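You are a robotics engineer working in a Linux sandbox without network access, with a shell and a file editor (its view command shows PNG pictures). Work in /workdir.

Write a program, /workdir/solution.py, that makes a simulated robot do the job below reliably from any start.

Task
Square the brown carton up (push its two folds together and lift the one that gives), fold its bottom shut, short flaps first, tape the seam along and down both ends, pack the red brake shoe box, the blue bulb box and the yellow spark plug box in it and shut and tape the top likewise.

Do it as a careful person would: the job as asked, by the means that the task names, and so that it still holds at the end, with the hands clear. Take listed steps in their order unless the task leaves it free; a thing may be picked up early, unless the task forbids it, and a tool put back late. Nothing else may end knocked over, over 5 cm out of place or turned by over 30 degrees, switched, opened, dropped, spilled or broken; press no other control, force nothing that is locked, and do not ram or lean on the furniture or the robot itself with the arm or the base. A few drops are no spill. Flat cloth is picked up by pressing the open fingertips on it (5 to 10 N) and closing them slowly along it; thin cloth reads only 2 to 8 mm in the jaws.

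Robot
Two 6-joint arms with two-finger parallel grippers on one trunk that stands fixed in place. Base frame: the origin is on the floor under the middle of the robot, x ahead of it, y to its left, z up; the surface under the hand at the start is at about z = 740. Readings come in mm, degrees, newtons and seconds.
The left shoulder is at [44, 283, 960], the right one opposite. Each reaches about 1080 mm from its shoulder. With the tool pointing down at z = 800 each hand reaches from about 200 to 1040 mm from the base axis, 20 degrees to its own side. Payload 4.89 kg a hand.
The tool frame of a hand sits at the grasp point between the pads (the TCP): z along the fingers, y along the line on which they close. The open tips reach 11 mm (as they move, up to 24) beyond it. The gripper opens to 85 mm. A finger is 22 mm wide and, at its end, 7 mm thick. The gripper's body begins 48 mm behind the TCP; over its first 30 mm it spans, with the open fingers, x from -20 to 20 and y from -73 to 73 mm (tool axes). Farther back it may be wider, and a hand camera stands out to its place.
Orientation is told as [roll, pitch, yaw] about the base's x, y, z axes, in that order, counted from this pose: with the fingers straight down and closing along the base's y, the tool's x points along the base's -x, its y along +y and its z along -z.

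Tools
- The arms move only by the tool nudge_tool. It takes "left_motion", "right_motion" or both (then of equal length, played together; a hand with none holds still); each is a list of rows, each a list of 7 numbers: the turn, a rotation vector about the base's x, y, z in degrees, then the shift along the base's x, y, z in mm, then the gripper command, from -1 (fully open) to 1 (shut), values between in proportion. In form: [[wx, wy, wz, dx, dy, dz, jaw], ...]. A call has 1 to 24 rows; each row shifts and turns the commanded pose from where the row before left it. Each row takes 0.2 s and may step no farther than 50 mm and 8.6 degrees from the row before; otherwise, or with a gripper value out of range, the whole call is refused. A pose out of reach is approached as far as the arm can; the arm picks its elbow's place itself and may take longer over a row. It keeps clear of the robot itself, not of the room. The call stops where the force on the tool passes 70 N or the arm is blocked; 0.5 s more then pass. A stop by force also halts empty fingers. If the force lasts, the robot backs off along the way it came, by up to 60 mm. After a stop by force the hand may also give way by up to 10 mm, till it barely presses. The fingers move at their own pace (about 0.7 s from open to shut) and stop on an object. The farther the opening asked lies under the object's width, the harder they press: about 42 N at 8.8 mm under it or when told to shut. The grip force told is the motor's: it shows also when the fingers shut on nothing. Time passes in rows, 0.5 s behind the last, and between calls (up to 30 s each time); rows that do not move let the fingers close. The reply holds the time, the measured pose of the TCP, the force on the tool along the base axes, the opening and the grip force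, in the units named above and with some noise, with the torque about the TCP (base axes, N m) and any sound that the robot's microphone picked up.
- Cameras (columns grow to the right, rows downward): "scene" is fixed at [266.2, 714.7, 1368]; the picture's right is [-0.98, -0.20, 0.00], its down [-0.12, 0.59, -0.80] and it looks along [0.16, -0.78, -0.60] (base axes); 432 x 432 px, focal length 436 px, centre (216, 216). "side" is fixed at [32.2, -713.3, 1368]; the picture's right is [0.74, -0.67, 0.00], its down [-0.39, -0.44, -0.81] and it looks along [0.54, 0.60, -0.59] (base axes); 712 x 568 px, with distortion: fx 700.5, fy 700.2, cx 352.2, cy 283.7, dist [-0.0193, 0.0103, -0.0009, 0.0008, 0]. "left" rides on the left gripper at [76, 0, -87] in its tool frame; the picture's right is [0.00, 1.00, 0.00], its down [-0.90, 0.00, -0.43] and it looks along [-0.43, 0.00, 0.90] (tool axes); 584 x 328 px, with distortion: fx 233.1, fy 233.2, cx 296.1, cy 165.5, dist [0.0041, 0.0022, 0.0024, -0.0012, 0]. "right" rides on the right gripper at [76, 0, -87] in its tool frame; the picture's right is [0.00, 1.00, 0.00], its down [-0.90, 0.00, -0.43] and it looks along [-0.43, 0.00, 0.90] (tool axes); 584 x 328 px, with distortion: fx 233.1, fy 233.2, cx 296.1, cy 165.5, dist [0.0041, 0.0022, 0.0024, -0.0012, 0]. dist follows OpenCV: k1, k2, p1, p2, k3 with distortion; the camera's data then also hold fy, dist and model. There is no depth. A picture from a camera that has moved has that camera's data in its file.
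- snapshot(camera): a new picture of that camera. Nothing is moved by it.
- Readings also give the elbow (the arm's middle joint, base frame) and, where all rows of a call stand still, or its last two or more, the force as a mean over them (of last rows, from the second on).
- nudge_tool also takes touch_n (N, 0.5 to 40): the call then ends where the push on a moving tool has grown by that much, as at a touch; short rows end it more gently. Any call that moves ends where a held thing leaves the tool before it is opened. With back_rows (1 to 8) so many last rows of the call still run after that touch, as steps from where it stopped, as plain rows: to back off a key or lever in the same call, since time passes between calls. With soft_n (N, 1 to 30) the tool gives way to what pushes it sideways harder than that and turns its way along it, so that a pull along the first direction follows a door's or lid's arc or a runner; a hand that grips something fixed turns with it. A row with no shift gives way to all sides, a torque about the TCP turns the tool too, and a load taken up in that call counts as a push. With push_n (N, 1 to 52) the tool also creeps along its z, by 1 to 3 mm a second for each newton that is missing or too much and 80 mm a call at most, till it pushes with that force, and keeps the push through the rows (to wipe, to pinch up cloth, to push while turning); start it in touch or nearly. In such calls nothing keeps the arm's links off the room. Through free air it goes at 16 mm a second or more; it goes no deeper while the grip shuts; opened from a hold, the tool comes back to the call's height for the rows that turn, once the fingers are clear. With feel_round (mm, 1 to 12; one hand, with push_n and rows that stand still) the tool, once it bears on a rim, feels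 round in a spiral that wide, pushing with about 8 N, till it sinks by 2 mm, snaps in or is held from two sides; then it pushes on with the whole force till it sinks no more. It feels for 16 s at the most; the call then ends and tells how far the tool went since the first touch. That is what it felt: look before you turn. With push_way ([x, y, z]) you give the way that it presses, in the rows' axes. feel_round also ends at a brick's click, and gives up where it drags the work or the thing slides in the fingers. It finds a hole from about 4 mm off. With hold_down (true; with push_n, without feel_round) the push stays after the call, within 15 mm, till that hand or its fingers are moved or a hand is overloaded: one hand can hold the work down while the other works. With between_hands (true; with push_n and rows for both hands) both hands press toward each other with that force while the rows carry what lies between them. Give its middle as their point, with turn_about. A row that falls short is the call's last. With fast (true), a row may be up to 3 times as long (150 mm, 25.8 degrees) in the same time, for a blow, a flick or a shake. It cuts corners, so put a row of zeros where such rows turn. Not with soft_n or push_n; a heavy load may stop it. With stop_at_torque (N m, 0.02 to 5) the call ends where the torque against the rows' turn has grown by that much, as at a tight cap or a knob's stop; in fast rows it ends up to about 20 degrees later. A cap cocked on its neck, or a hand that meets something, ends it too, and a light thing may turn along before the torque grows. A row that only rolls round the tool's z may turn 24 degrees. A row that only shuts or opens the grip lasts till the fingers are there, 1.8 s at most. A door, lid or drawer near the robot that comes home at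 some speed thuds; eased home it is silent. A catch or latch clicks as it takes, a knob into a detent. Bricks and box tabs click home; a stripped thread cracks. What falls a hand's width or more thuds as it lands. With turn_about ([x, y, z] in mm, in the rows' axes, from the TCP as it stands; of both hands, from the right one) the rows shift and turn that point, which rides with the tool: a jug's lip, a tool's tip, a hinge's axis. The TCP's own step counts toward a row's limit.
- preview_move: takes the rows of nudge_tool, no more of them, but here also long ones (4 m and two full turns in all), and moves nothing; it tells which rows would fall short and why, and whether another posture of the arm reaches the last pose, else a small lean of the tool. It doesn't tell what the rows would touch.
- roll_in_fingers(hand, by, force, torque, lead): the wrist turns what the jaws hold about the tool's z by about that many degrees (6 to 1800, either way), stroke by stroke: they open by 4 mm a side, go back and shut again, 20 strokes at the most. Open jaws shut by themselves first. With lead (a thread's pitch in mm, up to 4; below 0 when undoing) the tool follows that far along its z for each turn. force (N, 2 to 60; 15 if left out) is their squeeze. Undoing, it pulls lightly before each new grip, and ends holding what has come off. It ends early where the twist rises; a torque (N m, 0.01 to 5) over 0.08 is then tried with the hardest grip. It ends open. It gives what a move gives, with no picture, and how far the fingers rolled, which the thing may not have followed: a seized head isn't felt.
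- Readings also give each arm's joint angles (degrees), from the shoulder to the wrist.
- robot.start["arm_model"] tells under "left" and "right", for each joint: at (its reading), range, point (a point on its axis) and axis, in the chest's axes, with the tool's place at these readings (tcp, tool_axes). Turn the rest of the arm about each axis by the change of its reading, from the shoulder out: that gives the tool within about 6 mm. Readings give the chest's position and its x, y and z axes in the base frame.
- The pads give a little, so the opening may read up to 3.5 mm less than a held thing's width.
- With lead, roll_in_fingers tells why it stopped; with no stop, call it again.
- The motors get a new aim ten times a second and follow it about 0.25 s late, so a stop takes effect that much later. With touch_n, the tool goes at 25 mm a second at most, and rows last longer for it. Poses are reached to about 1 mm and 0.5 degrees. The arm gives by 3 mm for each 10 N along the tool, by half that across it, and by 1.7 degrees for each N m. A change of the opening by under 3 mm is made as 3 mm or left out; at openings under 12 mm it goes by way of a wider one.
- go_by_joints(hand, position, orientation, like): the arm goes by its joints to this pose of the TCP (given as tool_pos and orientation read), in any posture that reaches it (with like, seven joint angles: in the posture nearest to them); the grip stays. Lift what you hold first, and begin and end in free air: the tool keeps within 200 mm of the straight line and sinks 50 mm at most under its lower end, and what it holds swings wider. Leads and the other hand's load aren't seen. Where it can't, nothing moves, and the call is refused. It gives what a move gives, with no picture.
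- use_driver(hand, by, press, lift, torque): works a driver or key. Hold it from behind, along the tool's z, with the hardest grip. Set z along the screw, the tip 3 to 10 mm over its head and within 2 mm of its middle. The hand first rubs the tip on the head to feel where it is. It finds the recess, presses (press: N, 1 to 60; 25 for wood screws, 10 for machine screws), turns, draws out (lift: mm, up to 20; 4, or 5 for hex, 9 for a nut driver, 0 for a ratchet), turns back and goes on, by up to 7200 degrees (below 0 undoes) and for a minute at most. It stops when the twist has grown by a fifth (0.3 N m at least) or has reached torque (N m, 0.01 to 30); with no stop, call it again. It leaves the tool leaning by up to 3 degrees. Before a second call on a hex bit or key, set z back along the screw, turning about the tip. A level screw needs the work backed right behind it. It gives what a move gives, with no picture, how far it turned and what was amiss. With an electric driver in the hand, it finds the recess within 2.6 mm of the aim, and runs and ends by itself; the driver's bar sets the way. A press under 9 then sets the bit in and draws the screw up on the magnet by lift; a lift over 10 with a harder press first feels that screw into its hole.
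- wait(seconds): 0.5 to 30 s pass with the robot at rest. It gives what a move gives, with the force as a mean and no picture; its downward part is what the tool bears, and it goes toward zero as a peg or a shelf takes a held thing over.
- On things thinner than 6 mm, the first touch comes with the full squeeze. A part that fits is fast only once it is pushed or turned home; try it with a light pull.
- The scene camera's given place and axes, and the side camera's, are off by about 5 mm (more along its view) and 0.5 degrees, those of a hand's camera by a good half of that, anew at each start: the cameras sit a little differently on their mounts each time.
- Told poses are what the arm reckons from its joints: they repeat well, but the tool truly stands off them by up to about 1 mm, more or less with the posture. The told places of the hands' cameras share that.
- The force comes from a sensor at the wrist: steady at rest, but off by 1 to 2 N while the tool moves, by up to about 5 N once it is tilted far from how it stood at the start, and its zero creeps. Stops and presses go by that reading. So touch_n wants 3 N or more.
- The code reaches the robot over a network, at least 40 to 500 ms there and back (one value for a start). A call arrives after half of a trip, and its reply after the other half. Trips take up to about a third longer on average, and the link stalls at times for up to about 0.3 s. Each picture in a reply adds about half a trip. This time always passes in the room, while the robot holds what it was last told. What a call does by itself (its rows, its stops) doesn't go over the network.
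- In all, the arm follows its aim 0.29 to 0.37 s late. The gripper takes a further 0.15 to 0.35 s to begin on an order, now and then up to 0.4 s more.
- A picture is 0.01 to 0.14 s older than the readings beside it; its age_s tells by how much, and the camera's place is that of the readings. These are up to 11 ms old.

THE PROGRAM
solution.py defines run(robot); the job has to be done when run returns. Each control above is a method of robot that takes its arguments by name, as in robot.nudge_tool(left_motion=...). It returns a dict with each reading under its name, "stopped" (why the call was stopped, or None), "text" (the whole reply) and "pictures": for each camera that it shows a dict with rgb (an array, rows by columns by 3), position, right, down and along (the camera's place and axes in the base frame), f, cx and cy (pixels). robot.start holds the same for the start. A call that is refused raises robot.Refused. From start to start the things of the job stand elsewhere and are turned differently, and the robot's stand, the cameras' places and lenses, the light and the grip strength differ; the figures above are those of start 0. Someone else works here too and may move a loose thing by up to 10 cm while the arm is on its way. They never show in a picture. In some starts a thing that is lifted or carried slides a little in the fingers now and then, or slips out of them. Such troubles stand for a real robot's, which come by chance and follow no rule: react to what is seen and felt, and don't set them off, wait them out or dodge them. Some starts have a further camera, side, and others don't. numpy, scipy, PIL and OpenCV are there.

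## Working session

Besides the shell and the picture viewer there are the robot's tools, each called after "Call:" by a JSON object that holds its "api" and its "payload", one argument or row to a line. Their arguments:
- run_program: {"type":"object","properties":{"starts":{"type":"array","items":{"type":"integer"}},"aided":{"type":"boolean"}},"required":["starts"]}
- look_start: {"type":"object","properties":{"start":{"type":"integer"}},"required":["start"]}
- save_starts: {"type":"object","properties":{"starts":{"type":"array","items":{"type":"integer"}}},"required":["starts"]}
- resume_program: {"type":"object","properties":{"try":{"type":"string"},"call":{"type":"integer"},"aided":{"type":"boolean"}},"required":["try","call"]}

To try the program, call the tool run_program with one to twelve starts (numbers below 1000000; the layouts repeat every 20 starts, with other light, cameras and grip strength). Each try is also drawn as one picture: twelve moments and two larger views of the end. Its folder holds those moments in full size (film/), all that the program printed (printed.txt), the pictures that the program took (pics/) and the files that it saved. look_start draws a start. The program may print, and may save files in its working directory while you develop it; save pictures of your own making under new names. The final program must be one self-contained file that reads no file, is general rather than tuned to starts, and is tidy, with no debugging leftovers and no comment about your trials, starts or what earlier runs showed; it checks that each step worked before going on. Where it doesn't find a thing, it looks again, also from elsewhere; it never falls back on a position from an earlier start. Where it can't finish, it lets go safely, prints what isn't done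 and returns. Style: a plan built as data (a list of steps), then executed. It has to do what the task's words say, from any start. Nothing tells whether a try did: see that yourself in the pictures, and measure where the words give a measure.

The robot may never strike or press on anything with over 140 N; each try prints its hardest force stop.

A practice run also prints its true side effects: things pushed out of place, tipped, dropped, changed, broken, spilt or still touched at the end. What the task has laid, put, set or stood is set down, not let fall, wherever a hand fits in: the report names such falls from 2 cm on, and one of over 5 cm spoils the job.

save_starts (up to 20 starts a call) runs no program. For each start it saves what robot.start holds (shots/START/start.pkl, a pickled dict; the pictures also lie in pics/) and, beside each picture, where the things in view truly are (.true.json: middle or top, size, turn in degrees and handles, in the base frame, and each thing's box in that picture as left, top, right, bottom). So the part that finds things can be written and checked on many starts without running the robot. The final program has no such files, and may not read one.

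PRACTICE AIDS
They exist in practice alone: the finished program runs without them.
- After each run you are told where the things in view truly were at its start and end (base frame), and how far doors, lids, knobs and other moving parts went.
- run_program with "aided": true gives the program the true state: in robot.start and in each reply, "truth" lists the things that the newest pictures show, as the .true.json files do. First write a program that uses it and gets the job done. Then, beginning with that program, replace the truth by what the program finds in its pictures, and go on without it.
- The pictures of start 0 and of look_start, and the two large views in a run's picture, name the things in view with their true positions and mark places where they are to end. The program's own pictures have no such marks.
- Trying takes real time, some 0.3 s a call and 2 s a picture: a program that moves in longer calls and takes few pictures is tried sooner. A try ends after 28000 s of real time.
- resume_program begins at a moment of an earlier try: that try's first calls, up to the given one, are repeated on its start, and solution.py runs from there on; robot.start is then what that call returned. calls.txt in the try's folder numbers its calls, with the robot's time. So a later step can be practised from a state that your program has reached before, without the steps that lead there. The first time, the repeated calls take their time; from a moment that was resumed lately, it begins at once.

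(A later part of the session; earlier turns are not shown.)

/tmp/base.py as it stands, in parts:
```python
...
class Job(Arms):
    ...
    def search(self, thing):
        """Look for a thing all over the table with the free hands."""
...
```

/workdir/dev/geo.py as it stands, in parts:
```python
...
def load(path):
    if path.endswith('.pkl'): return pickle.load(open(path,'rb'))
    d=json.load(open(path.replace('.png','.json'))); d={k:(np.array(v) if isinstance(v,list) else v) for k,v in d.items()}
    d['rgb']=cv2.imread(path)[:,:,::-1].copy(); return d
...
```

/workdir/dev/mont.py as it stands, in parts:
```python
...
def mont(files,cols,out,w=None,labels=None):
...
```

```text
truly, at the start (base frame, mm): red brake shoe box middle [378.0, 136.0, 776.0], turned 96.0 degrees; brown carton inside top [336.0, -115.0, 828.0], turned -90.0 degrees; blue bulb box middle [468.0, 139.0, 780.0], turned 92.0 degrees; yellow spark plug box middle [553.0, 142.0, 771.0], turned 89.0 degrees; water tub middle [766.0, 300.0, 767.0], turned -90.0 degrees; brown carton back top flap middle [475.0, -285.0, 752.0], turned to 0.0 degrees (shut 90.0, open 0.0); brown carton right top flap middle [471.0, -320.0, 745.0], turned to -0.0 degrees (shut 90.0, open 0.0); carton leaflet middle [836.0, -200.0, 873.0], turned -90.0 degrees; brown carton back wall middle [381.0, -285.0, 752.0], turned to 178.0 degrees (shut 90.0, open 0.0); brown carton right wall middle [381.0, -320.0, 745.0], turned to 2.0 degrees (shut 90.0, open 0.0); spares board middle [468.0, 139.0, 749.0], turned 92.0 degrees; brown carton front top flap middle [475.0, -115.0, 742.0], turned to 0.0 degrees (shut 90.0, open 0.0); red tape gun middle [411.0, -540.0, 769.0], turned 0.0 degrees; brown carton left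 top flap middle [471.0, -80.0, 749.0], turned to 0.0 degrees (shut 90.0, open 0.0); brown carton back bottom flap middle [287.0, -285.0, 752.0], turned to 0.0 degrees (shut 90.0, open 0.0); brown carton right bottom flap middle [291.0, -320.0, 745.0], turned to -0.0 degrees (shut 90.0, open 0.0)
truly, at the end (base frame, mm): brown carton middle [491.0, -308.0, 792.0], turned -126.0 degrees; red brake shoe box middle [439.0, -209.0, 765.0], turned -1.0 degrees; brown carton inside top [421.0, -256.0, 748.0], turned -126.0 degrees; blue bulb box middle [371.0, -292.0, 769.0], turned -73.0 degrees; yellow spark plug box middle [449.0, -278.0, 761.0], turned 14.0 degrees; brown carton right top flap middle [372.0, -321.0, 839.0], turned to 90.0 degrees (shut 90.0, open 0.0); red tape gun middle [405.0, -539.0, 769.0], turned 0.0 degrees; brown carton front top flap middle [456.0, -282.0, 843.0], turned to 90.3 degrees (shut 90.0, open 0.0); brown carton right wall middle [347.0, -356.0, 792.0], turned to 88.7 degrees (shut 90.0, open 0.0); brown carton back top flap middle [383.0, -233.0, 843.0], turned to 90.3 degrees (shut 90.0, open 0.0)
truly, parts that move: brown carton back top flap turns from 90 (shut) to 0 (open) degrees: 0 at the start, -0.1 to 90.3 on the way, 90.3 at the end; brown carton right top flap turns from 90 (shut) to 0 (open) degrees: -0 at the start, -0 to 119.5 on the way, 90 at the end; brown carton back wall turns from 90 (shut) to 0 (open) degrees: 178 at the start, 45 to 178 on the way, 91.3 at the end; brown carton right wall turns from 90 (shut) to 0 (open) degrees: 2 at the start, 2 to 135 on the way, 88.7 at the end; brown carton front top flap turns from 90 (shut) to 0 (open) degrees: 0 at the start, -0.5 to 90.3 on the way, 90.3 at the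 end; brown carton left top flap turns from 90 (shut) to 0 (open) degrees: 0 at the start, 0 to 118 on the way, 90 at the end; brown carton back bottom flap turns from 90 (shut) to 0 (open) degrees: 0 at the start, 0 to 90.3 on the way, 90 at the end; brown carton right bottom flap turns from 90 (shut) to 0 (open) degrees: -0 at the start, -0 to 151.2 on the way, 89.8 at the end
The carton is packed, shut and taped.

start 204: the program ran to its end; ended at 774 s after 409 calls; force stops 0; side effects: none; picture: runs/073_start204/film.png
truly, at the start (base frame, mm): brown carton middle [337.0, -189.0, 742.0], turned -77.0 degrees; red brake shoe box middle [474.0, 174.0, 776.0], turned -45.0 degrees; brown carton inside top [293.0, -199.0, 828.0], turned -77.0 degrees; blue bulb box middle [407.0, 115.0, 780.0], turned -49.0 degrees; yellow spark plug box middle [343.0, 58.0, 771.0], turned -52.0 degrees; carton leaflet middle [772.0, -300.0, 873.0], turned -108.0 degrees; brown carton back top flap middle [467.0, -332.0, 752.0], turned to 0.0 degrees (shut 90.0, open 0.0); spares board middle [407.0, 115.0, 749.0], turned -49.0 degrees; brown carton back wall middle [376.0, -354.0, 752.0], turned to 178.0 degrees (shut 90.0, open 0.0); red tape gun middle [430.0, -648.0, 769.0], turned -7.0 degrees; water tub middle [766.0, 200.0, 767.0], turned -90.0 degrees; brown carton front top flap middle [428.0, -167.0, 742.0], turned to 0.0 degrees (shut 90.0, open 0.0); brown carton left top flap middle [416.0, -134.0, 749.0], turned to 0.0 degrees (shut 90.0, open 0.0); brown carton back bottom flap middle [285.0, -376.0, 752.0], turned to 0.0 degrees (shut 90.0, open 0.0)
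truly, at the end (base frame, mm): brown carton middle [486.0, -312.0, 792.0], turned -125.0 degrees; red brake shoe box middle [393.0, -318.0, 765.0], turned -2.0 degrees; brown carton inside top [415.0, -262.0, 748.0], turned -125.0 degrees; blue bulb box middle [465.0, -228.0, 769.0], turned -73.0 degrees; yellow spark plug box middle [386.0, -248.0, 761.0], turned -165.0 degrees; brown carton right top flap middle [368.0, -328.0, 839.0], turned to 90.0 degrees (shut 90.0, open 0.0); brown carton front top flap middle [451.0, -288.0, 843.0], turned to 90.3 degrees (shut 90.0, open 0.0); brown carton right wall middle [344.0, -364.0, 792.0], turned to 88.6 degrees (shut 90.0, open 0.0); red tape gun middle [429.0, -648.0, 769.0], turned -7.0 degrees; brown carton back top flap middle [377.0, -241.0, 843.0], turned to 90.3 degrees (shut 90.0, open 0.0); brown carton left top flap middle [460.0, -200.0, 839.0], turned to 90.0 degrees (shut 90.0, open 0.0)
truly, parts that move: brown carton back top flap turns from 90 (shut) to 0 (open) degrees: 0 at the start, -0.2 to 90.3 on the way, 90.3 at the end; brown carton back wall turns from 90 (shut) to 0 (open) degrees: 178 at the start, 45 to 178 on the way, 91.4 at the end; brown carton front top flap turns from 90 (shut) to 0 (open) degrees: 0 at the start, -1.3 to 90.3 on the way, 90.3 at the end; brown carton left top flap turns from 90 (shut) to 0 (open) degrees: 0 at the start, 0 to 118.4 on the way, 90 at the end; brown carton back bottom flap turns from 90 (shut) to 0 (open) degrees: 0 at the start, 0 to 90.3 on the way, 90 at the end; brown carton left wall turns from 90 (shut) to 0 (open) degrees: 2 at the start, 2 to 135 on the way, 88.6 at the end; brown carton front bottom flap turns from 90 (shut) to 0 (open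) degrees: 0 at the start, 0 to 90.3 on the way, 90 at the end; brown carton left bottom flap turns from 90 (shut) to 0 (open) degrees: 0 at the start, 0 to 148.4 on the way, 89.8 at the end
The carton is packed, shut and taped.

start 205: the program ran to its end; ended at 913 s after 414 calls; force stops 0; side effects: none; picture: runs/073_start205/film.png
truly, at the start (base frame, mm): brown carton middle [431.0, -165.0, 742.0], turned -90.0 degrees; red brake shoe box middle [398.0, 85.0, 776.0], turned 126.0 degrees; brown carton inside top [386.0, -165.0, 828.0], turned -90.0 degrees; blue bulb box middle [474.0, 133.0, 780.0], turned 122.0 degrees; yellow spark plug box middle [546.0, 178.0, 771.0], turned 119.0 degrees; spares board middle [474.0, 133.0, 749.0], turned 122.0 degrees; brown carton back top flap middle [525.0, -335.0, 752.0], turned to 0.0 degrees (shut 90.0, open 0.0); brown carton right top flap middle [521.0, -370.0, 745.0], turned to -0.0 degrees (shut 90.0, open 0.0); brown carton left top flap middle [521.0, -130.0, 749.0], turned to 0.0 degrees (shut 90.0, open 0.0); brown carton back wall middle [431.0, -335.0, 752.0], turned to 178.0 degrees (shut 90.0, open 0.0); brown carton right wall middle [431.0, -370.0, 745.0], turned to 2.0 degrees (shut 90.0, open 0.0); red tape gun middle [461.0, -589.0, 769.0], turned 0.0 degrees; brown carton left wall middle [431.0, -130.0, 749.0], turned to 2.0 degrees (shut 90.0, open 0.0); water tub middle [816.0, 250.0, 767.0], turned -90.0 degrees; brown carton front top flap middle [525.0, -165.0, 742.0], turned to 0.0 degrees (shut 90.0, open 0.0); carton leaflet middle [886.0, -250.0, 873.0], turned -90.0 degrees
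truly, at the end (base frame, mm): brown carton middle [526.0, -249.0, 792.0], turned -126.0 degrees; red brake shoe box middle [435.0, -251.0, 765.0], turned 177.0 degrees; brown carton inside top [456.0, -198.0, 748.0], turned -126.0 degrees; blue bulb box middle [506.0, -163.0, 769.0], turned 107.0 degrees; yellow spark plug box middle [426.0, -180.0, 761.0], turned 14.0 degrees; red tape gun middle [464.0, -591.0, 769.0], turned -1.0 degrees; brown carton right top flap middle [408.0, -262.0, 839.0], turned to 90.0 degrees (shut 90.0, open 0.0); brown carton right wall middle [383.0, -298.0, 792.0], turned to 88.6 degrees (shut 90.0, open 0.0); brown carton front top flap middle [491.0, -223.0, 843.0], turned to 90.3 degrees (shut 90.0, open 0.0)
truly, parts that move: brown carton back top flap turns from 90 (shut) to 0 (open) degrees: 0 at the start, -0.4 to 90.3 on the way, 90.3 at the end; brown carton right top flap turns from 90 (shut) to 0 (open) degrees: -0 at the start, -0 to 119 on the way, 90 at the end; brown carton left top flap turns from 90 (shut) to 0 (open) degrees: 0 at the start, 0 to 117.8 on the way, 90 at the end; brown carton back wall turns from 90 (shut) to 0 (open) degrees: 178 at the start, 45 to 178 on the way, 91.4 at the end; brown carton right wall turns from 90 (shut) to 0 (open) degrees: 2 at the start, 2 to 135 on the way, 88.6 at the end; brown carton left wall turns from 90 (shut) to 0 (open) degrees: 2 at the start, 2 to 135 on the way, 88.6 at the end; brown carton front top flap turns from 90 (shut) to 0 (open) degrees: 0 at the start, -0.6 to 90.3 on the way, 90.3 at the end; brown carton right bottom flap turns from 90 (shut) to 0 (open) degrees: -0 at the start, -0 to 150.3 on the way, 89.7 at the end
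The carton is packed, shut and taped.

start 206: the program ran to its end; ended at 853 s after 401 calls; force stops 0; side effects: none; picture: runs/073_start206/film.png
truly, at the start (base frame, mm): brown carton middle [376.0, -216.0, 742.0], turned -28.0 degrees; red brake shoe box middle [401.0, 241.0, 776.0], turned -19.0 degrees; brown carton inside top [355.0, -255.0, 828.0], turned -28.0 degrees; blue bulb box middle [366.0, 158.0, 780.0], turned -23.0 degrees; yellow spark plug box middle [334.0, 79.0, 771.0], turned -26.0 degrees; red tape gun middle [432.0, -598.0, 769.0], turned -9.0 degrees; spares board middle [366.0, 158.0, 749.0], turned -23.0 degrees; brown carton right bottom flap middle [515.0, -391.0, 745.0], turned to -0.0 degrees (shut 90.0, open 0.0); brown carton back bottom flap middle [483.0, -378.0, 752.0], turned to 0.0 degrees (shut 90.0, open 0.0); brown carton front top flap middle [419.0, -133.0, 742.0], turned to 0.0 degrees (shut 90.0, open 0.0); brown carton left top flap middle [386.0, -120.0, 749.0], turned to 0.0 degrees (shut 90.0, open 0.0); brown carton back top flap middle [570.0, -211.0, 752.0], turned to 0.0 degrees (shut 90.0, open 0.0); brown carton back wall middle [526.0, -295.0, 752.0], turned to 178.0 degrees (shut 90.0, open 0.0); water tub middle [766.0, 250.0, 767.0], turned -90.0 degrees; brown carton right top flap middle [599.0, -231.0, 745.0], turned to -0.0 degrees (shut 90.0, open 0.0); carton leaflet middle [811.0, -206.0, 873.0], turned -83.0 degrees
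truly, at the end (base frame, mm): brown carton middle [484.0, -304.0, 792.0], turned -126.0 degrees; red brake shoe box middle [394.0, -306.0, 765.0], turned -2.0 degrees; brown carton inside top [414.0, -253.0, 748.0], turned -126.0 degrees; blue bulb box middle [464.0, -218.0, 769.0], turned -73.0 degrees; yellow spark plug box middle [384.0, -238.0, 761.0], turned -166.0 degrees; brown carton right top flap middle [366.0, -318.0, 839.0], turned to 90.0 degrees (shut 90.0, open 0.0); red tape gun middle [429.0, -598.0, 769.0], turned -8.0 degrees; brown carton front top flap middle [449.0, -278.0, 843.0], turned to 90.3 degrees (shut 90.0, open 0.0); brown carton right wall middle [342.0, -354.0, 792.0], turned to 88.6 degrees (shut 90.0, open 0.0); brown carton back top flap middle [376.0, -231.0, 843.0], turned to 90.3 degrees (shut 90.0, open 0.0); spares board middle [366.0, 158.0, 749.0], turned -23.0 degrees
truly, parts that move: brown carton right bottom flap turns from 90 (shut) to 0 (open) degrees: -0 at the start, -0 to 149.8 on the way, 89.8 at the end; brown carton back bottom flap turns from 90 (shut) to 0 (open) degrees: 0 at the start, 0 to 90.3 on the way, 90 at the end; brown carton front top flap turns from 90 (shut) to 0 (open) degrees: 0 at the start, -1.3 to 90.3 on the way, 90.3 at the end; brown carton left top flap turns from 90 (shut) to 0 (open) degrees: 0 at the start, 0 to 117.6 on the way, 90 at the end; brown carton back top flap turns from 90 (shut) to 0 (open) degrees: 0 at the start, -0.4 to 90.3 on the way, 90.3 at the end; brown carton back wall turns from 90 (shut) to 0 (open) degrees: 178 at the start, 45 to 178 on the way, 91.4 at the end; brown carton right top flap turns from 90 (shut) to 0 (open) degrees: -0 at the start, -0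 to 120.3 on the way, 90 at the end; brown carton front bottom flap turns from 90 (shut) to 0 (open) degrees: 0 at the start, 0 to 90.3 on the way, 90 at the end
The carton is packed, shut and taped.

start 207: the program ran to its end; ended at 942 s after 515 calls; force stops 0; side effects: none; picture: runs/073_start207/film.png
truly, at the start (base frame, mm): brown carton middle [418.0, -37.0, 742.0], turned -99.0 degrees; red brake shoe box middle [526.0, 261.0, 776.0], turned -79.0 degrees; brown carton inside top [374.0, -30.0, 828.0], turned -99.0 degrees; blue bulb box middle [437.0, 250.0, 780.0], turned -83.0 degrees; yellow spark plug box middle [353.0, 240.0, 771.0], turned -86.0 degrees; spares board middle [437.0, 250.0, 749.0], turned -83.0 degrees; carton leaflet middle [837.0, -19.0, 873.0], turned -84.0 degrees; brown carton back top flap middle [486.0, -219.0, 752.0], turned to 0.0 degrees (shut 90.0, open 0.0); brown carton front top flap middle [511.0, -51.0, 742.0], turned to 0.0 degrees (shut 90.0, open 0.0); water tub middle [816.0, 350.0, 767.0], turned -90.0 degrees; brown carton right top flap middle [476.0, -253.0, 745.0], turned to -0.0 degrees (shut 90.0, open 0.0); brown carton left top flap middle [512.0, -15.0, 749.0], turned to 0.0 degrees (shut 90.0, open 0.0); brown carton back wall middle [393.0, -205.0, 752.0], turned to 178.0 degrees (shut 90.0, open 0.0); brown carton right wall middle [387.0, -239.0, 745.0], turned to 2.0 degrees (shut 90.0, open 0.0); brown carton left wall middle [423.0, -2.0, 749.0], turned to 2.0 degrees (shut 90.0, open 0.0); red tape gun middle [528.0, -494.0, 769.0], turned 6.0 degrees
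truly, at the end (base frame, mm): brown carton middle [505.0, -110.0, 792.0], turned -125.0 degrees; red brake shoe box middle [457.0, -11.0, 765.0], turned 179.0 degrees; brown carton inside top [434.0, -60.0, 748.0], turned -125.0 degrees; blue bulb box middle [384.0, -96.0, 769.0], turned 107.0 degrees; yellow spark plug box middle [464.0, -83.0, 761.0], turned -168.0 degrees; spares board middle [437.0, 250.0, 749.0], turned -83.0 degrees; red tape gun middle [526.0, -493.0, 769.0], turned 5.0 degrees
truly, parts that move: brown carton back top flap turns from 90 (shut) to 0 (open) degrees: 0 at the start, -0.3 to 90.3 on the way, 90.3 at the end; brown carton front top flap turns from 90 (shut) to 0 (open) degrees: 0 at the start, -1 to 90.3 on the way, 90.3 at the end; brown carton right top flap turns from 90 (shut) to 0 (open) degrees: -0 at the start, -0 to 119.2 on the way, 90 at the end; brown carton left top flap turns from 90 (shut) to 0 (open) degrees: 0 at the start, 0 to 118.5 on the way, 90 at the end; brown carton back wall turns from 90 (shut) to 0 (open) degrees: 178 at the start, 45 to 178 on the way, 90.6 at the end; brown carton right wall turns from 90 (shut) to 0 (open) degrees: 2 at the start, 2 to 135 on the way, 89.4 at the end; brown carton left wall turns from 90 (shut) to 0 (open) degrees: 2 at the start, 2 to 135 on the way, 89.4 at the end; brown carton left bottom flap turns from 90 (shut) to 0 (open) degrees: 0 at the start, 0 to 148.4 on the way, 89.8 at the end
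Could not tape the top: no tape is heard coming off the roll.
The carton is packed, shut and taped.

start 208: the program ran to its end; ended at 1270 s after 562 calls; force stops 0; side effects: none; picture: runs/073_start208/film.png
truly, at the start (base frame, mm): brown carton middle [419.0, -169.0, 742.0], turned -88.0 degrees; red brake shoe box middle [429.0, 83.0, 776.0], turned 141.0 degrees; brown carton inside top [375.0, -171.0, 828.0], turned -88.0 degrees; blue bulb box middle [489.0, 150.0, 780.0], turned 138.0 degrees; yellow spark plug box middle [546.0, 213.0, 771.0], turned 134.0 degrees; brown carton back top flap middle [519.0, -336.0, 752.0], turned to 0.0 degrees (shut 90.0, open 0.0); brown carton back wall middle [425.0, -339.0, 752.0], turned to 178.0 degrees (shut 90.0, open 0.0); brown carton front top flap middle [513.0, -166.0, 742.0], turned to 0.0 degrees (shut 90.0, open 0.0); brown carton left top flap middle [508.0, -131.0, 749.0], turned to 0.0 degrees (shut 90.0, open 0.0); brown carton back bottom flap middle [332.0, -343.0, 752.0], turned to 0.0 degrees (shut 90.0, open 0.0); spares board middle [489.0, 150.0, 749.0], turned 138.0 degrees; brown carton left wall middle [418.0, -134.0, 749.0], turned to 2.0 degrees (shut 90.0, open 0.0); brown carton front bottom flap middle [325.0, -173.0, 742.0], turned to 0.0 degrees (shut 90.0, open 0.0); brown carton left bottom flap middle [328.0, -138.0, 749.0], turned to 0.0 degrees (shut 90.0, open 0.0); water tub middle [816.0, 250.0, 767.0], turned -90.0 degrees; red tape gun middle [487.0, -609.0, 769.0], turned -6.0 degrees
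truly, at the end (base frame, mm): brown carton middle [546.0, -292.0, 792.0], turned -127.0 degrees; red brake shoe box middle [436.0, -282.0, 765.0], turned -71.0 degrees; brown carton inside top [476.0, -240.0, 748.0], turned -127.0 degrees; blue bulb box middle [493.0, -182.0, 769.0], turned 180.0 degrees; yellow spark plug box middle [501.0, -262.0, 761.0], turned 97.0 degrees; brown carton right top flap middle [428.0, -304.0, 839.0], turned to 90.0 degrees (shut 90.0, open 0.0); brown carton right wall middle [403.0, -339.0, 792.0], turned to 88.9 degrees (shut 90.0, open 0.0); red tape gun middle [485.0, -609.0, 769.0], turned -6.0 degrees; brown carton front top flap middle [511.0, -266.0, 843.0], turned to 90.3 degrees (shut 90.0, open 0.0); brown carton back top flap middle [439.0, -217.0, 843.0], turned to 90.3 degrees (shut 90.0, open 0.0); spares board middle [489.0, 150.0, 749.0], turned 138.0 degrees
truly, parts that move: brown carton back top flap turns from 90 (shut) to 0 (open) degrees: 0 at the start, -0.2 to 90.3 on the way, 90.3 at the end; brown carton back wall turns from 90 (shut) to 0 (open) degrees: 178 at the start, 45 to 178 on the way, 91.1 at the end; brown carton front top flap turns from 90 (shut) to 0 (open) degrees: 0 at the start, -0.6 to 90.3 on the way, 90.3 at the end; brown carton left top flap turns from 90 (shut) to 0 (open) degrees: 0 at the start, 0 to 118.2 on the way, 90 at the end; brown carton back bottom flap turns from 90 (shut) to 0 (open) degrees: 0 at the start, 0 to 90.3 on the way, 90 at the end; brown carton left wall turns from 90 (shut) to 0 (open) degrees: 2 at the start, 2 to 135 on the way, 88.9 at the end; brown carton front bottom flap turns from 90 (shut) to 0 (open) degrees: 0 at the start, 0 to 90.3 on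 the way, 90 at the end; brown carton left bottom flap turns from 90 (shut) to 0 (open) degrees: 0 at the start, 0 to 147.1 on the way, 89.8 at the end
Could not tape the top: no tape is heard coming off the roll.
Could not tape the top: no tape is heard coming off the roll.
The carton is packed, shut and taped.

start 209: the program ran to its end; ended at 914 s after 413 calls; force stops 0; side effects: none; picture: runs/073_start209/film.png
truly, at the start (base frame, mm): brown carton middle [433.0, -202.0, 742.0], turned -36.0 degrees; red brake shoe box middle [301.0, 101.0, 776.0], turned 84.0 degrees; brown carton inside top [407.0, -239.0, 828.0], turned -36.0 degrees; blue bulb box middle [390.0, 87.0, 780.0], turned 81.0 degrees; yellow spark plug box middle [474.0, 74.0, 771.0], turned 77.0 degrees; brown carton back bottom flap middle [516.0, -378.0, 752.0], turned to 0.0 degrees (shut 90.0, open 0.0); brown carton back wall middle [571.0, -301.0, 752.0], turned to 178.0 degrees (shut 90.0, open 0.0); brown carton back top flap middle [625.0, -225.0, 752.0], turned to 0.0 degrees (shut 90.0, open 0.0); carton leaflet middle [826.0, -333.0, 873.0], turned -102.0 degrees; brown carton front bottom flap middle [378.0, -279.0, 742.0], turned to 0.0 degrees (shut 90.0, open 0.0); brown carton left bottom flap middle [352.0, -255.0, 749.0], turned to 0.0 degrees (shut 90.0, open 0.0); brown carton left wall middle [404.0, -182.0, 749.0], turned to 2.0 degrees (shut 90.0, open 0.0); spares board middle [390.0, 87.0, 749.0], turned 81.0 degrees; red tape gun middle [468.0, -650.0, 769.0], turned -4.0 degrees; brown carton front top flap middle [487.0, -126.0, 742.0], turned to 0.0 degrees (shut 90.0, open 0.0); brown carton left top flap middle [456.0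, -109.0, 749.0], turned to 0.0 degrees (shut 90.0, open 0.0)
truly, at the end (base frame, mm): brown carton middle [490.0, -316.0, 792.0], turned -126.0 degrees; red brake shoe box middle [401.0, -317.0, 765.0], turned 178.0 degrees; brown carton inside top [419.0, -266.0, 748.0], turned -126.0 degrees; blue bulb box middle [470.0, -230.0, 769.0], turned -74.0 degrees; yellow spark plug box middle [387.0, -249.0, 761.0], turned 15.0 degrees; brown carton right top flap middle [372.0, -331.0, 839.0], turned to 90.0 degrees (shut 90.0, open 0.0); brown carton front top flap middle [455.0, -291.0, 843.0], turned to 90.3 degrees (shut 90.0, open 0.0); brown carton right wall middle [347.0, -366.0, 792.0], turned to 88.7 degrees (shut 90.0, open 0.0); brown carton back top flap middle [382.0, -243.0, 843.0], turned to 90.3 degrees (shut 90.0, open 0.0); red tape gun middle [466.0, -650.0, 769.0], turned -5.0 degrees; brown carton left top flap middle [465.0, -204.0, 839.0], turned to 90.0 degrees (shut 90.0, open 0.0)
truly, parts that move: brown carton back bottom flap turns from 90 (shut) to 0 (open) degrees: 0 at the start, 0 to 90.3 on the way, 90 at the end; brown carton back wall turns from 90 (shut) to 0 (open) degrees: 178 at the start, 45 to 178 on the way, 91.3 at the end; brown carton back top flap turns from 90 (shut) to 0 (open) degrees: 0 at the start, 0 to 90.3 on the way, 90.3 at the end; brown carton front bottom flap turns from 90 (shut) to 0 (open) degrees: 0 at the start, 0 to 90.3 on the way, 90 at the end; brown carton left bottom flap turns from 90 (shut) to 0 (open) degrees: 0 at the start, 0 to 148.6 on the way, 89.8 at the end; brown carton left wall turns from 90 (shut) to 0 (open) degrees: 2 at the start, 2 to 135 on the way, 88.7 at the end; brown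 carton front top flap turns from 90 (shut) to 0 (open) degrees: 0 at the start, -1.3 to 90.3 on the way, 90.3 at the end; brown carton left top flap turns from 90 (shut) to 0 (open) degrees: 0 at the start, 0 to 118.8 on the way, 90 at the end
The carton is packed, shut and taped.

start 210: the program ran to its end; ended at 782 s after 408 calls; force stops 0; side effects: none; picture: runs/073_start210/film.png
truly, at the start (base frame, mm): brown carton middle [410.0, -176.0, 742.0], turned -98.0 degrees; red brake shoe box middle [413.0, 58.0, 776.0], turned -143.0 degrees; brown carton inside top [366.0, -170.0, 828.0], turned -98.0 degrees; blue bulb box middle [364.0, 133.0, 780.0], turned -147.0 degrees; yellow spark plug box middle [318.0, 204.0, 771.0], turned -150.0 degrees; brown carton back top flap middle [479.0, -358.0, 752.0], turned to 0.0 degrees (shut 90.0, open 0.0); water tub middle [766.0, 200.0, 767.0], turned -90.0 degrees; brown carton right top flap middle [470.0, -392.0, 745.0], turned to -0.0 degrees (shut 90.0, open 0.0); brown carton back wall middle [386.0, -344.0, 752.0], turned to 178.0 degrees (shut 90.0, open 0.0); brown carton right wall middle [381.0, -379.0, 745.0], turned to 2.0 degrees (shut 90.0, open 0.0); spares board middle [364.0, 133.0, 749.0], turned -147.0 degrees; brown carton front top flap middle [503.0, -190.0, 742.0], turned to 0.0 degrees (shut 90.0, open 0.0); brown carton left top flap middle [505.0, -154.0, 749.0], turned to 0.0 degrees (shut 90.0, open 0.0); carton leaflet middle [810.0, -202.0, 873.0], turned -78.0 degrees; brown carton left wall middle [416.0, -141.0, 749.0], turned to 2.0 degrees (shut 90.0, open 0.0); brown carton back bottom flap middle [293.0, -331.0, 752.0], turned to 0.0 degrees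 (shut 90.0, open 0.0)
truly, at the end (base frame, mm): brown carton middle [485.0, -309.0, 792.0], turned -123.0 degrees; red brake shoe box middle [391.0, -315.0, 765.0], turned 0.0 degrees; brown carton inside top [413.0, -261.0, 748.0], turned -123.0 degrees; blue bulb box middle [461.0, -230.0, 769.0], turned 108.0 degrees; yellow spark plug box middle [382.0, -248.0, 761.0], turned 16.0 degrees; brown carton right top flap middle [368.0, -328.0, 839.0], turned to 90.0 degrees (shut 90.0, open 0.0); brown carton front top flap middle [449.0, -285.0, 843.0], turned to 90.3 degrees (shut 90.0, open 0.0); brown carton right wall middle [344.0, -364.0, 792.0], turned to 88.7 degrees (shut 90.0, open 0.0); red tape gun middle [405.0, -651.0, 769.0], turned 7.0 degrees; brown carton back top flap middle [374.0, -240.0, 843.0], turned to 90.3 degrees (shut 90.0, open 0.0); spares board middle [364.0, 133.0, 749.0], turned -147.0 degrees
truly, parts that move: brown carton back top flap turns from 90 (shut) to 0 (open) degrees: 0 at the start, -0.5 to 90.3 on the way, 90.3 at the end; brown carton right top flap turns from 90 (shut) to 0 (open) degrees: -0 at the start, -0 to 118.3 on the way, 90 at the end; brown carton back wall turns from 90 (shut) to 0 (open) degrees: 178 at the start, 45 to 178 on the way, 91.3 at the end; brown carton right wall turns from 90 (shut) to 0 (open) degrees: 2 at the start, 2 to 135 on the way, 88.7 at the end; brown carton front top flap turns from 90 (shut) to 0 (open) degrees: 0 at the start, -0.4 to 90.3 on the way, 90.3 at the end; brown carton left top flap turns from 90 (shut) to 0 (open) degrees: 0 at the start, 0 to 117.7 on the way, 90 at the end; brown carton left wall turns from 90 (shut) to 0 (open) degrees: 2 at the start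, 2 to 135 on the way, 88.7 at the end; brown carton back bottom flap turns from 90 (shut) to 0 (open) degrees: 0 at the start, 0 to 90.3 on the way, 90 at the end
The carton is packed, shut and taped.

start 211: the program ran to its end; ended at 831 s after 435 calls; force stops 0; side effects: none; picture: runs/073_start211/film.png
truly, at the start (base frame, mm): brown carton middle [381.0, -140.0, 742.0], turned -92.0 degrees; red brake shoe box middle [464.0, 116.0, 776.0], turned -87.0 degrees; brown carton inside top [337.0, -139.0, 828.0], turned -92.0 degrees; blue bulb box middle [374.0, 116.0, 780.0], turned -91.0 degrees; yellow spark plug box middle [289.0, 117.0, 771.0], turned -94.0 degrees; brown carton back top flap middle [470.0, -313.0, 752.0], turned to 0.0 degrees (shut 90.0, open 0.0); spares board middle [374.0, 116.0, 749.0], turned -91.0 degrees; brown carton right top flap middle [465.0, -348.0, 745.0], turned to -0.0 degrees (shut 90.0, open 0.0); carton leaflet middle [767.0, -201.0, 873.0], turned -99.0 degrees; brown carton front top flap middle [475.0, -143.0, 742.0], turned to 0.0 degrees (shut 90.0, open 0.0); brown carton back wall middle [376.0, -310.0, 752.0], turned to 178.0 degrees (shut 90.0, open 0.0); brown carton left top flap middle [472.0, -108.0, 749.0], turned to 0.0 degrees (shut 90.0, open 0.0); brown carton right wall middle [375.0, -345.0, 745.0], turned to 2.0 degrees (shut 90.0, open 0.0); water tub middle [766.0, 300.0, 767.0], turned -90.0 degrees; brown carton left wall middle [382.0, -105.0, 749.0], turned to 2.0 degrees (shut 90.0, open 0.0); brown carton back bottom flap middle [282.0, -307.0, 752.0], turned to 0.0 degrees (shut 90.0, open 0.0)
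truly, at the end (base frame, mm): brown carton middle [490.0, -278.0, 792.0], turned -125.0 degrees; red brake shoe box middle [398.0, -283.0, 765.0], turned -1.0 degrees; brown carton inside top [418.0, -228.0, 748.0], turned -125.0 degrees; blue bulb box middle [463.0, -192.0, 769.0], turned 108.0 degrees; yellow spark plug box middle [388.0, -211.0, 761.0], turned -163.0 degrees; red tape gun middle [389.0, -546.0, 769.0], turned 0.0 degrees; brown carton right top flap middle [372.0, -294.0, 839.0], turned to 90.0 degrees (shut 90.0, open 0.0); brown carton right wall middle [348.0, -330.0, 792.0], turned to 88.7 degrees (shut 90.0, open 0.0); brown carton front top flap middle [454.0, -253.0, 843.0], turned to 90.3 degrees (shut 90.0, open 0.0); brown carton back top flap middle [380.0, -206.0, 843.0], turned to 90.3 degrees (shut 90.0, open 0.0)
truly, parts that move: brown carton back top flap turns from 90 (shut) to 0 (open) degrees: 0 at the start, -0.2 to 90.3 on the way, 90.3 at the end; brown carton right top flap turns from 90 (shut) to 0 (open) degrees: -0 at the start, -0 to 119.6 on the way, 90 at the end; brown carton front top flap turns from 90 (shut) to 0 (open) degrees: 0 at the start, -0.6 to 90.3 on the way, 90.3 at the end; brown carton back wall turns from 90 (shut) to 0 (open) degrees: 178 at the start, 45 to 178 on the way, 91.3 at the end; brown carton left top flap turns from 90 (shut) to 0 (open) degrees: 0 at the start, 0 to 118.4 on the way, 90 at the end; brown carton right wall turns from 90 (shut) to 0 (open) degrees: 2 at the start, 2 to 135 on the way, 88.7 at the end; brown carton left wall turns from 90 (shut) to 0 (open) degrees: 2 at the start, 2 to 135 on the way, 88.7 at the end; brown carton back bottom flap turns from 90 (shut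) to 0 (open) degrees: 0 at the start, 0 to 90.3 on the way, 90 at the end
The carton is packed, shut and taped.
```

View /workdir/runs/073_start200/film.png

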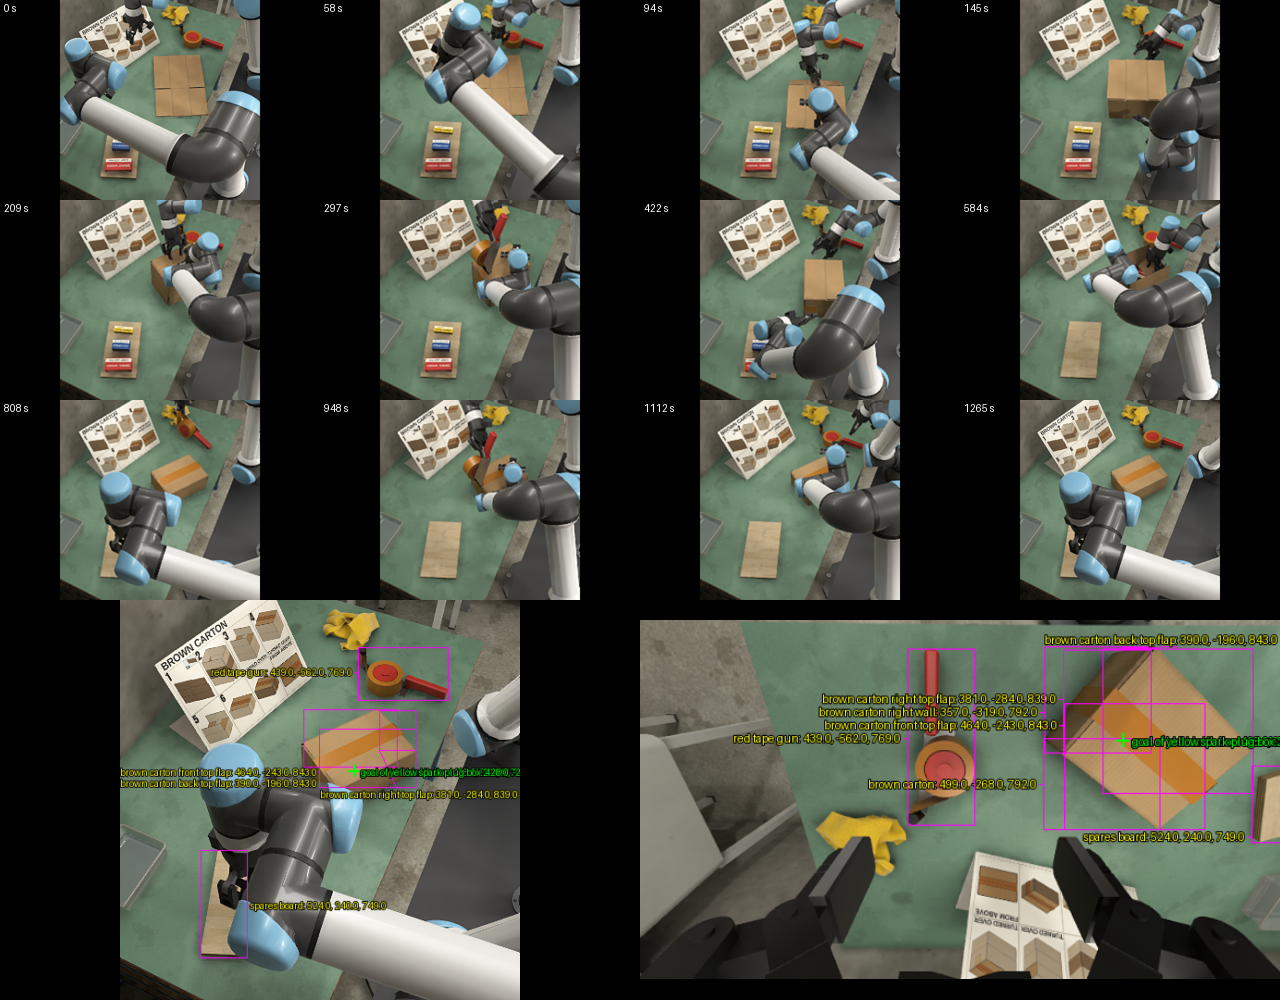

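```bash
cd /workdir; cp solution.py /tmp/final_v1.py; cp -r dev /tmp/dev_v1; ls runs/073_start200 runs/073_start200/film; ls runs/073_start200/pics | wc -l; ls runs/073_start200/pics | tail -12; tail -5 runs/073_start200/calls.txt; cat dev/mont.py
```

```text
runs/073_start200:
calls.txt
film
film.png
pics
printed.txt
solution.py

runs/073_start200/film:
00_0s.png
01_58s.png
02_94s.png
03_145s.png
04_209s.png
05_297s.png
06_422s.png
07_584s.png
08_808s.png
09_948s.png
10_1112s.png
11_1265s.png
298
716_right.json
716_right.png
727_right.json
727_right.png
732_right.json
732_right.png
737_right.json
737_right.png
741_left.json
741_left.png
742_right.json
742_right.png
687 1256.1 s snapshot
688 1256.3 s snapshot
689 1261.2 s nudge_tool
690 1262.3 s nudge_tool
691 1265.1 s nudge_tool
import sys,cv2,numpy as np
def mont(files,cols,out,w=None,labels=None):
    ims=[cv2.imread(f) for f in files]
    if w: ims=[cv2.resize(i,(w,int(i.shape[0]*w/i.shape[1])),interpolation=cv2.INTER_AREA if w<i.shape[1] else cv2.INTER_CUBIC) for i in ims]
    H=max(i.shape[0] for i in ims);W=max(i.shape[1] for i in ims)
    rows=(len(ims)+cols-1)//cols
    M=np.zeros((rows*H,cols*W,3),np.uint8)
    for k,i in enumerate(ims):
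        r,c=divmod(k,cols); M[r*H:r*H+i.shape[0],c*W:c*W+i.shape[1]]=i
        cv2.putText(M,(labels[k] if labels else files[k][-24:]),(c*W+3,r*H+14),0,0.45,(0,255,255),1)
    cv2.imwrite(out,M)
if __name__=='__main__':
    mont(sys.argv[4:],int(sys.argv[2]),sys.argv[1],int(sys.argv[3]) or None)
```

```bash
cd /workdir; cat > /tmp/ends.py <<'E'
import sys,glob,re
sys.path.insert(0,'/workdir/dev'); from mont import mont
run,out=sys.argv[1],sys.argv[2]; files=[];labs=[]
for n in sys.argv[3:]:
    fs=sorted(glob.glob('/workdir/runs/%s_start%s/pics/*.png'%(run,n)),key=lambda f:int(re.search(r'(\d+)_\w+\.png',f).group(1)))[-2:]
    files+=fs; labs+=[n+' '+f.split('/')[-1] for f in fs]
mont(files,4,out,470,labs)
E
python3 /tmp/ends.py 073 /tmp/top1.png 200 201 202 203 204 205; python3 /tmp/ends.py 073 /tmp/top2.png 206 207 208 209 210 211
```

```text
(no output)
```

View /tmp/top1.png

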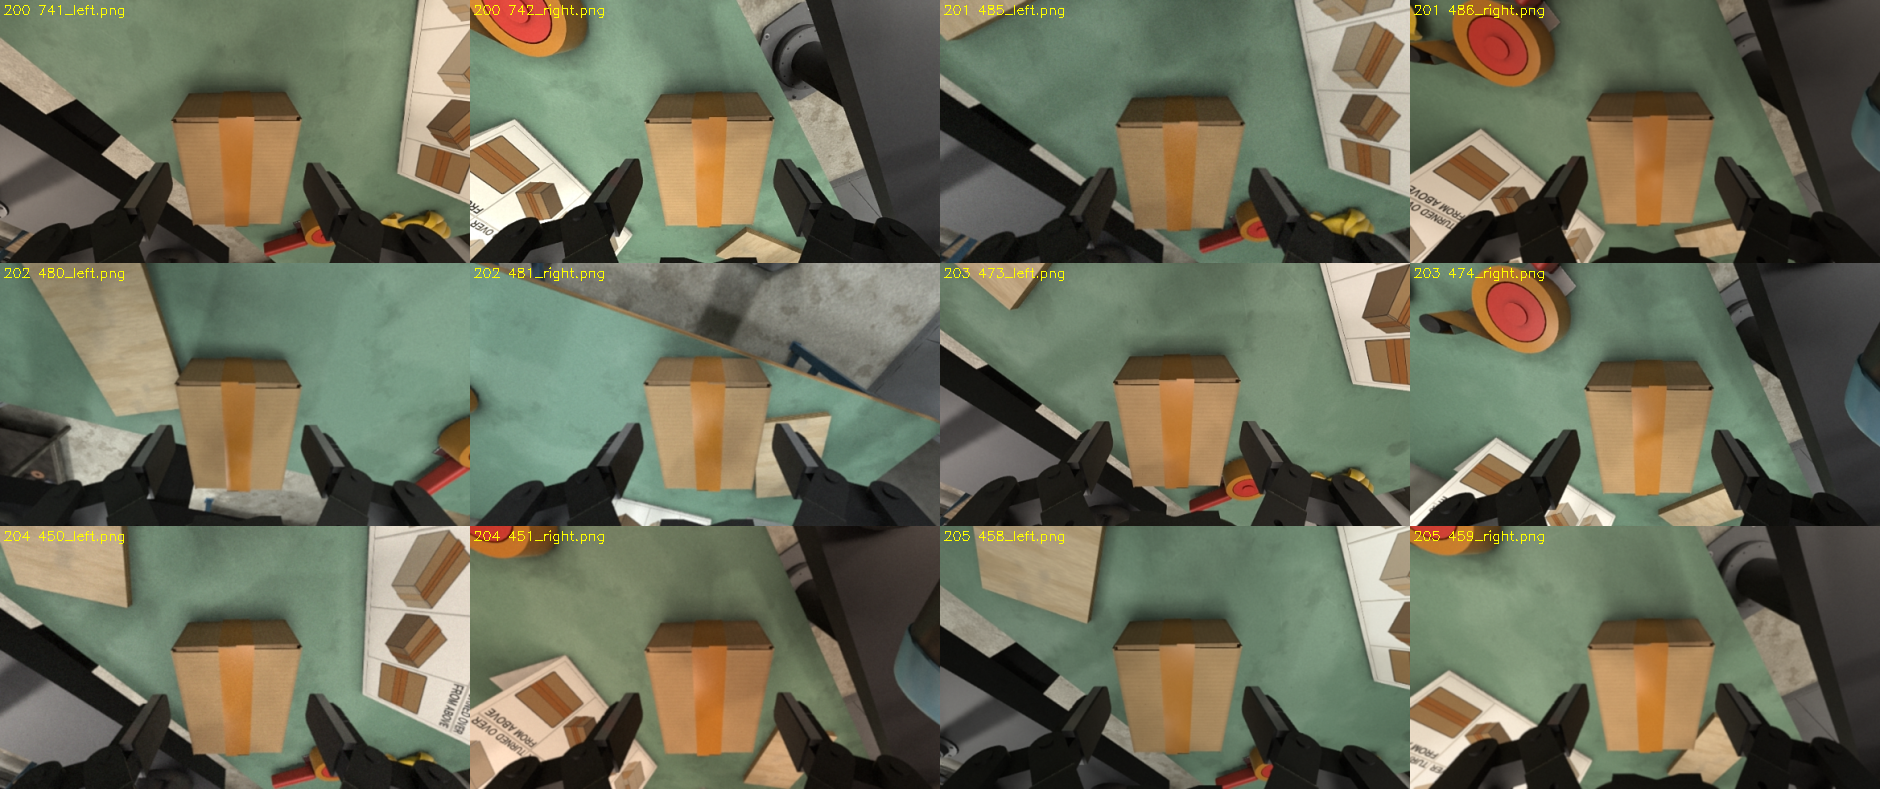

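View /tmp/top2.png

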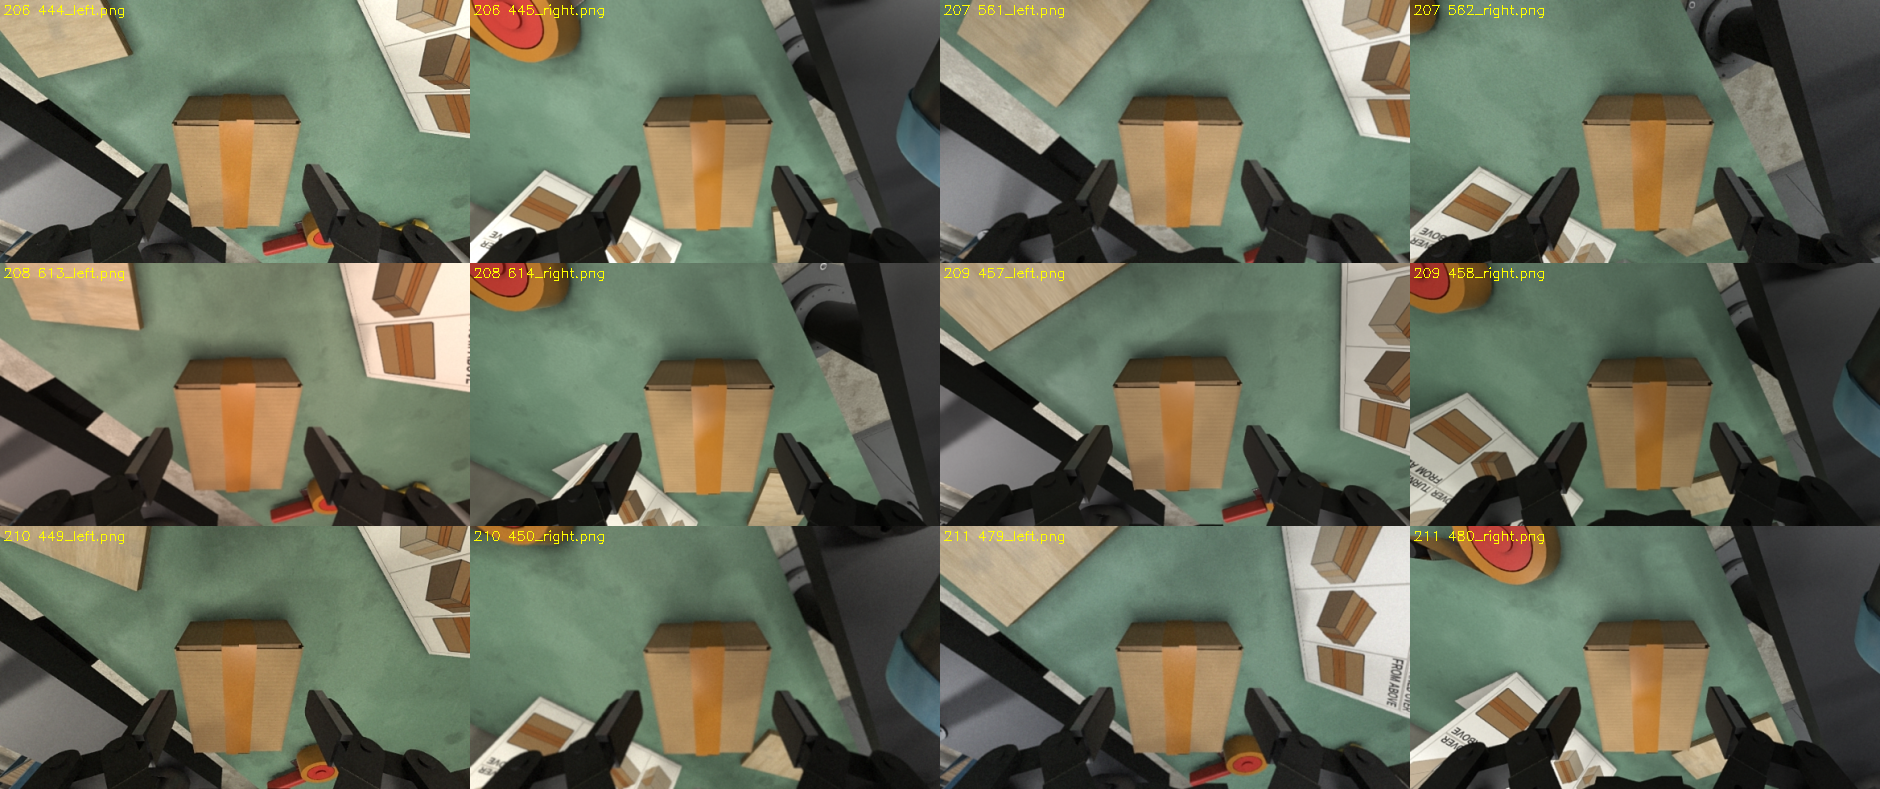

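```bash
cd /workdir; cat > /tmp/bot.py <<'E'
import sys,glob,re,json,numpy as np
sys.path.insert(0,'/workdir/dev'); from mont import mont
run,out,out2=sys.argv[1:4]; files=[];labs=[];pk=[]
for n in sys.argv[4:]:
    fs=sorted(glob.glob('/workdir/runs/%s_start%s/pics/*.png'%(run,n)),key=lambda f:int(re.search(r'(\d+)_\w+\.png',f).group(1)))
    fs=[f for f in fs if f.endswith(('left.png','right.png'))]
    J=[json.load(open(f[:-3]+'json')) for f in fs]
    z=np.array([j['position'][2] for j in J]); al=np.array([j['along'][2] for j in J])
    like=[i for i in range(len(fs)-1) if 'left' in fs[i] and 'right' in fs[i+1] and abs(al[i]-al[-2])<.02 and abs(al[i+1]-al[-1])<.02]
    i=[i for i in like if z[i]>z[-2]+50][-1]
    files+=fs[i:i+2]; labs+=[n+' '+f.split('/')[-1] for f in fs[i:i+2]]
    k=[k for k in like if k>i][0]; pk.append((fs[k],n))
mont(files,6,out,315,labs); mont([p[0] for p in pk],4,out2,470,[p[1] for p in pk])
E
python3 /tmp/bot.py 073 /tmp/b1.png /tmp/p1.png $(seq 200 211)
```

```text
(no output)
```

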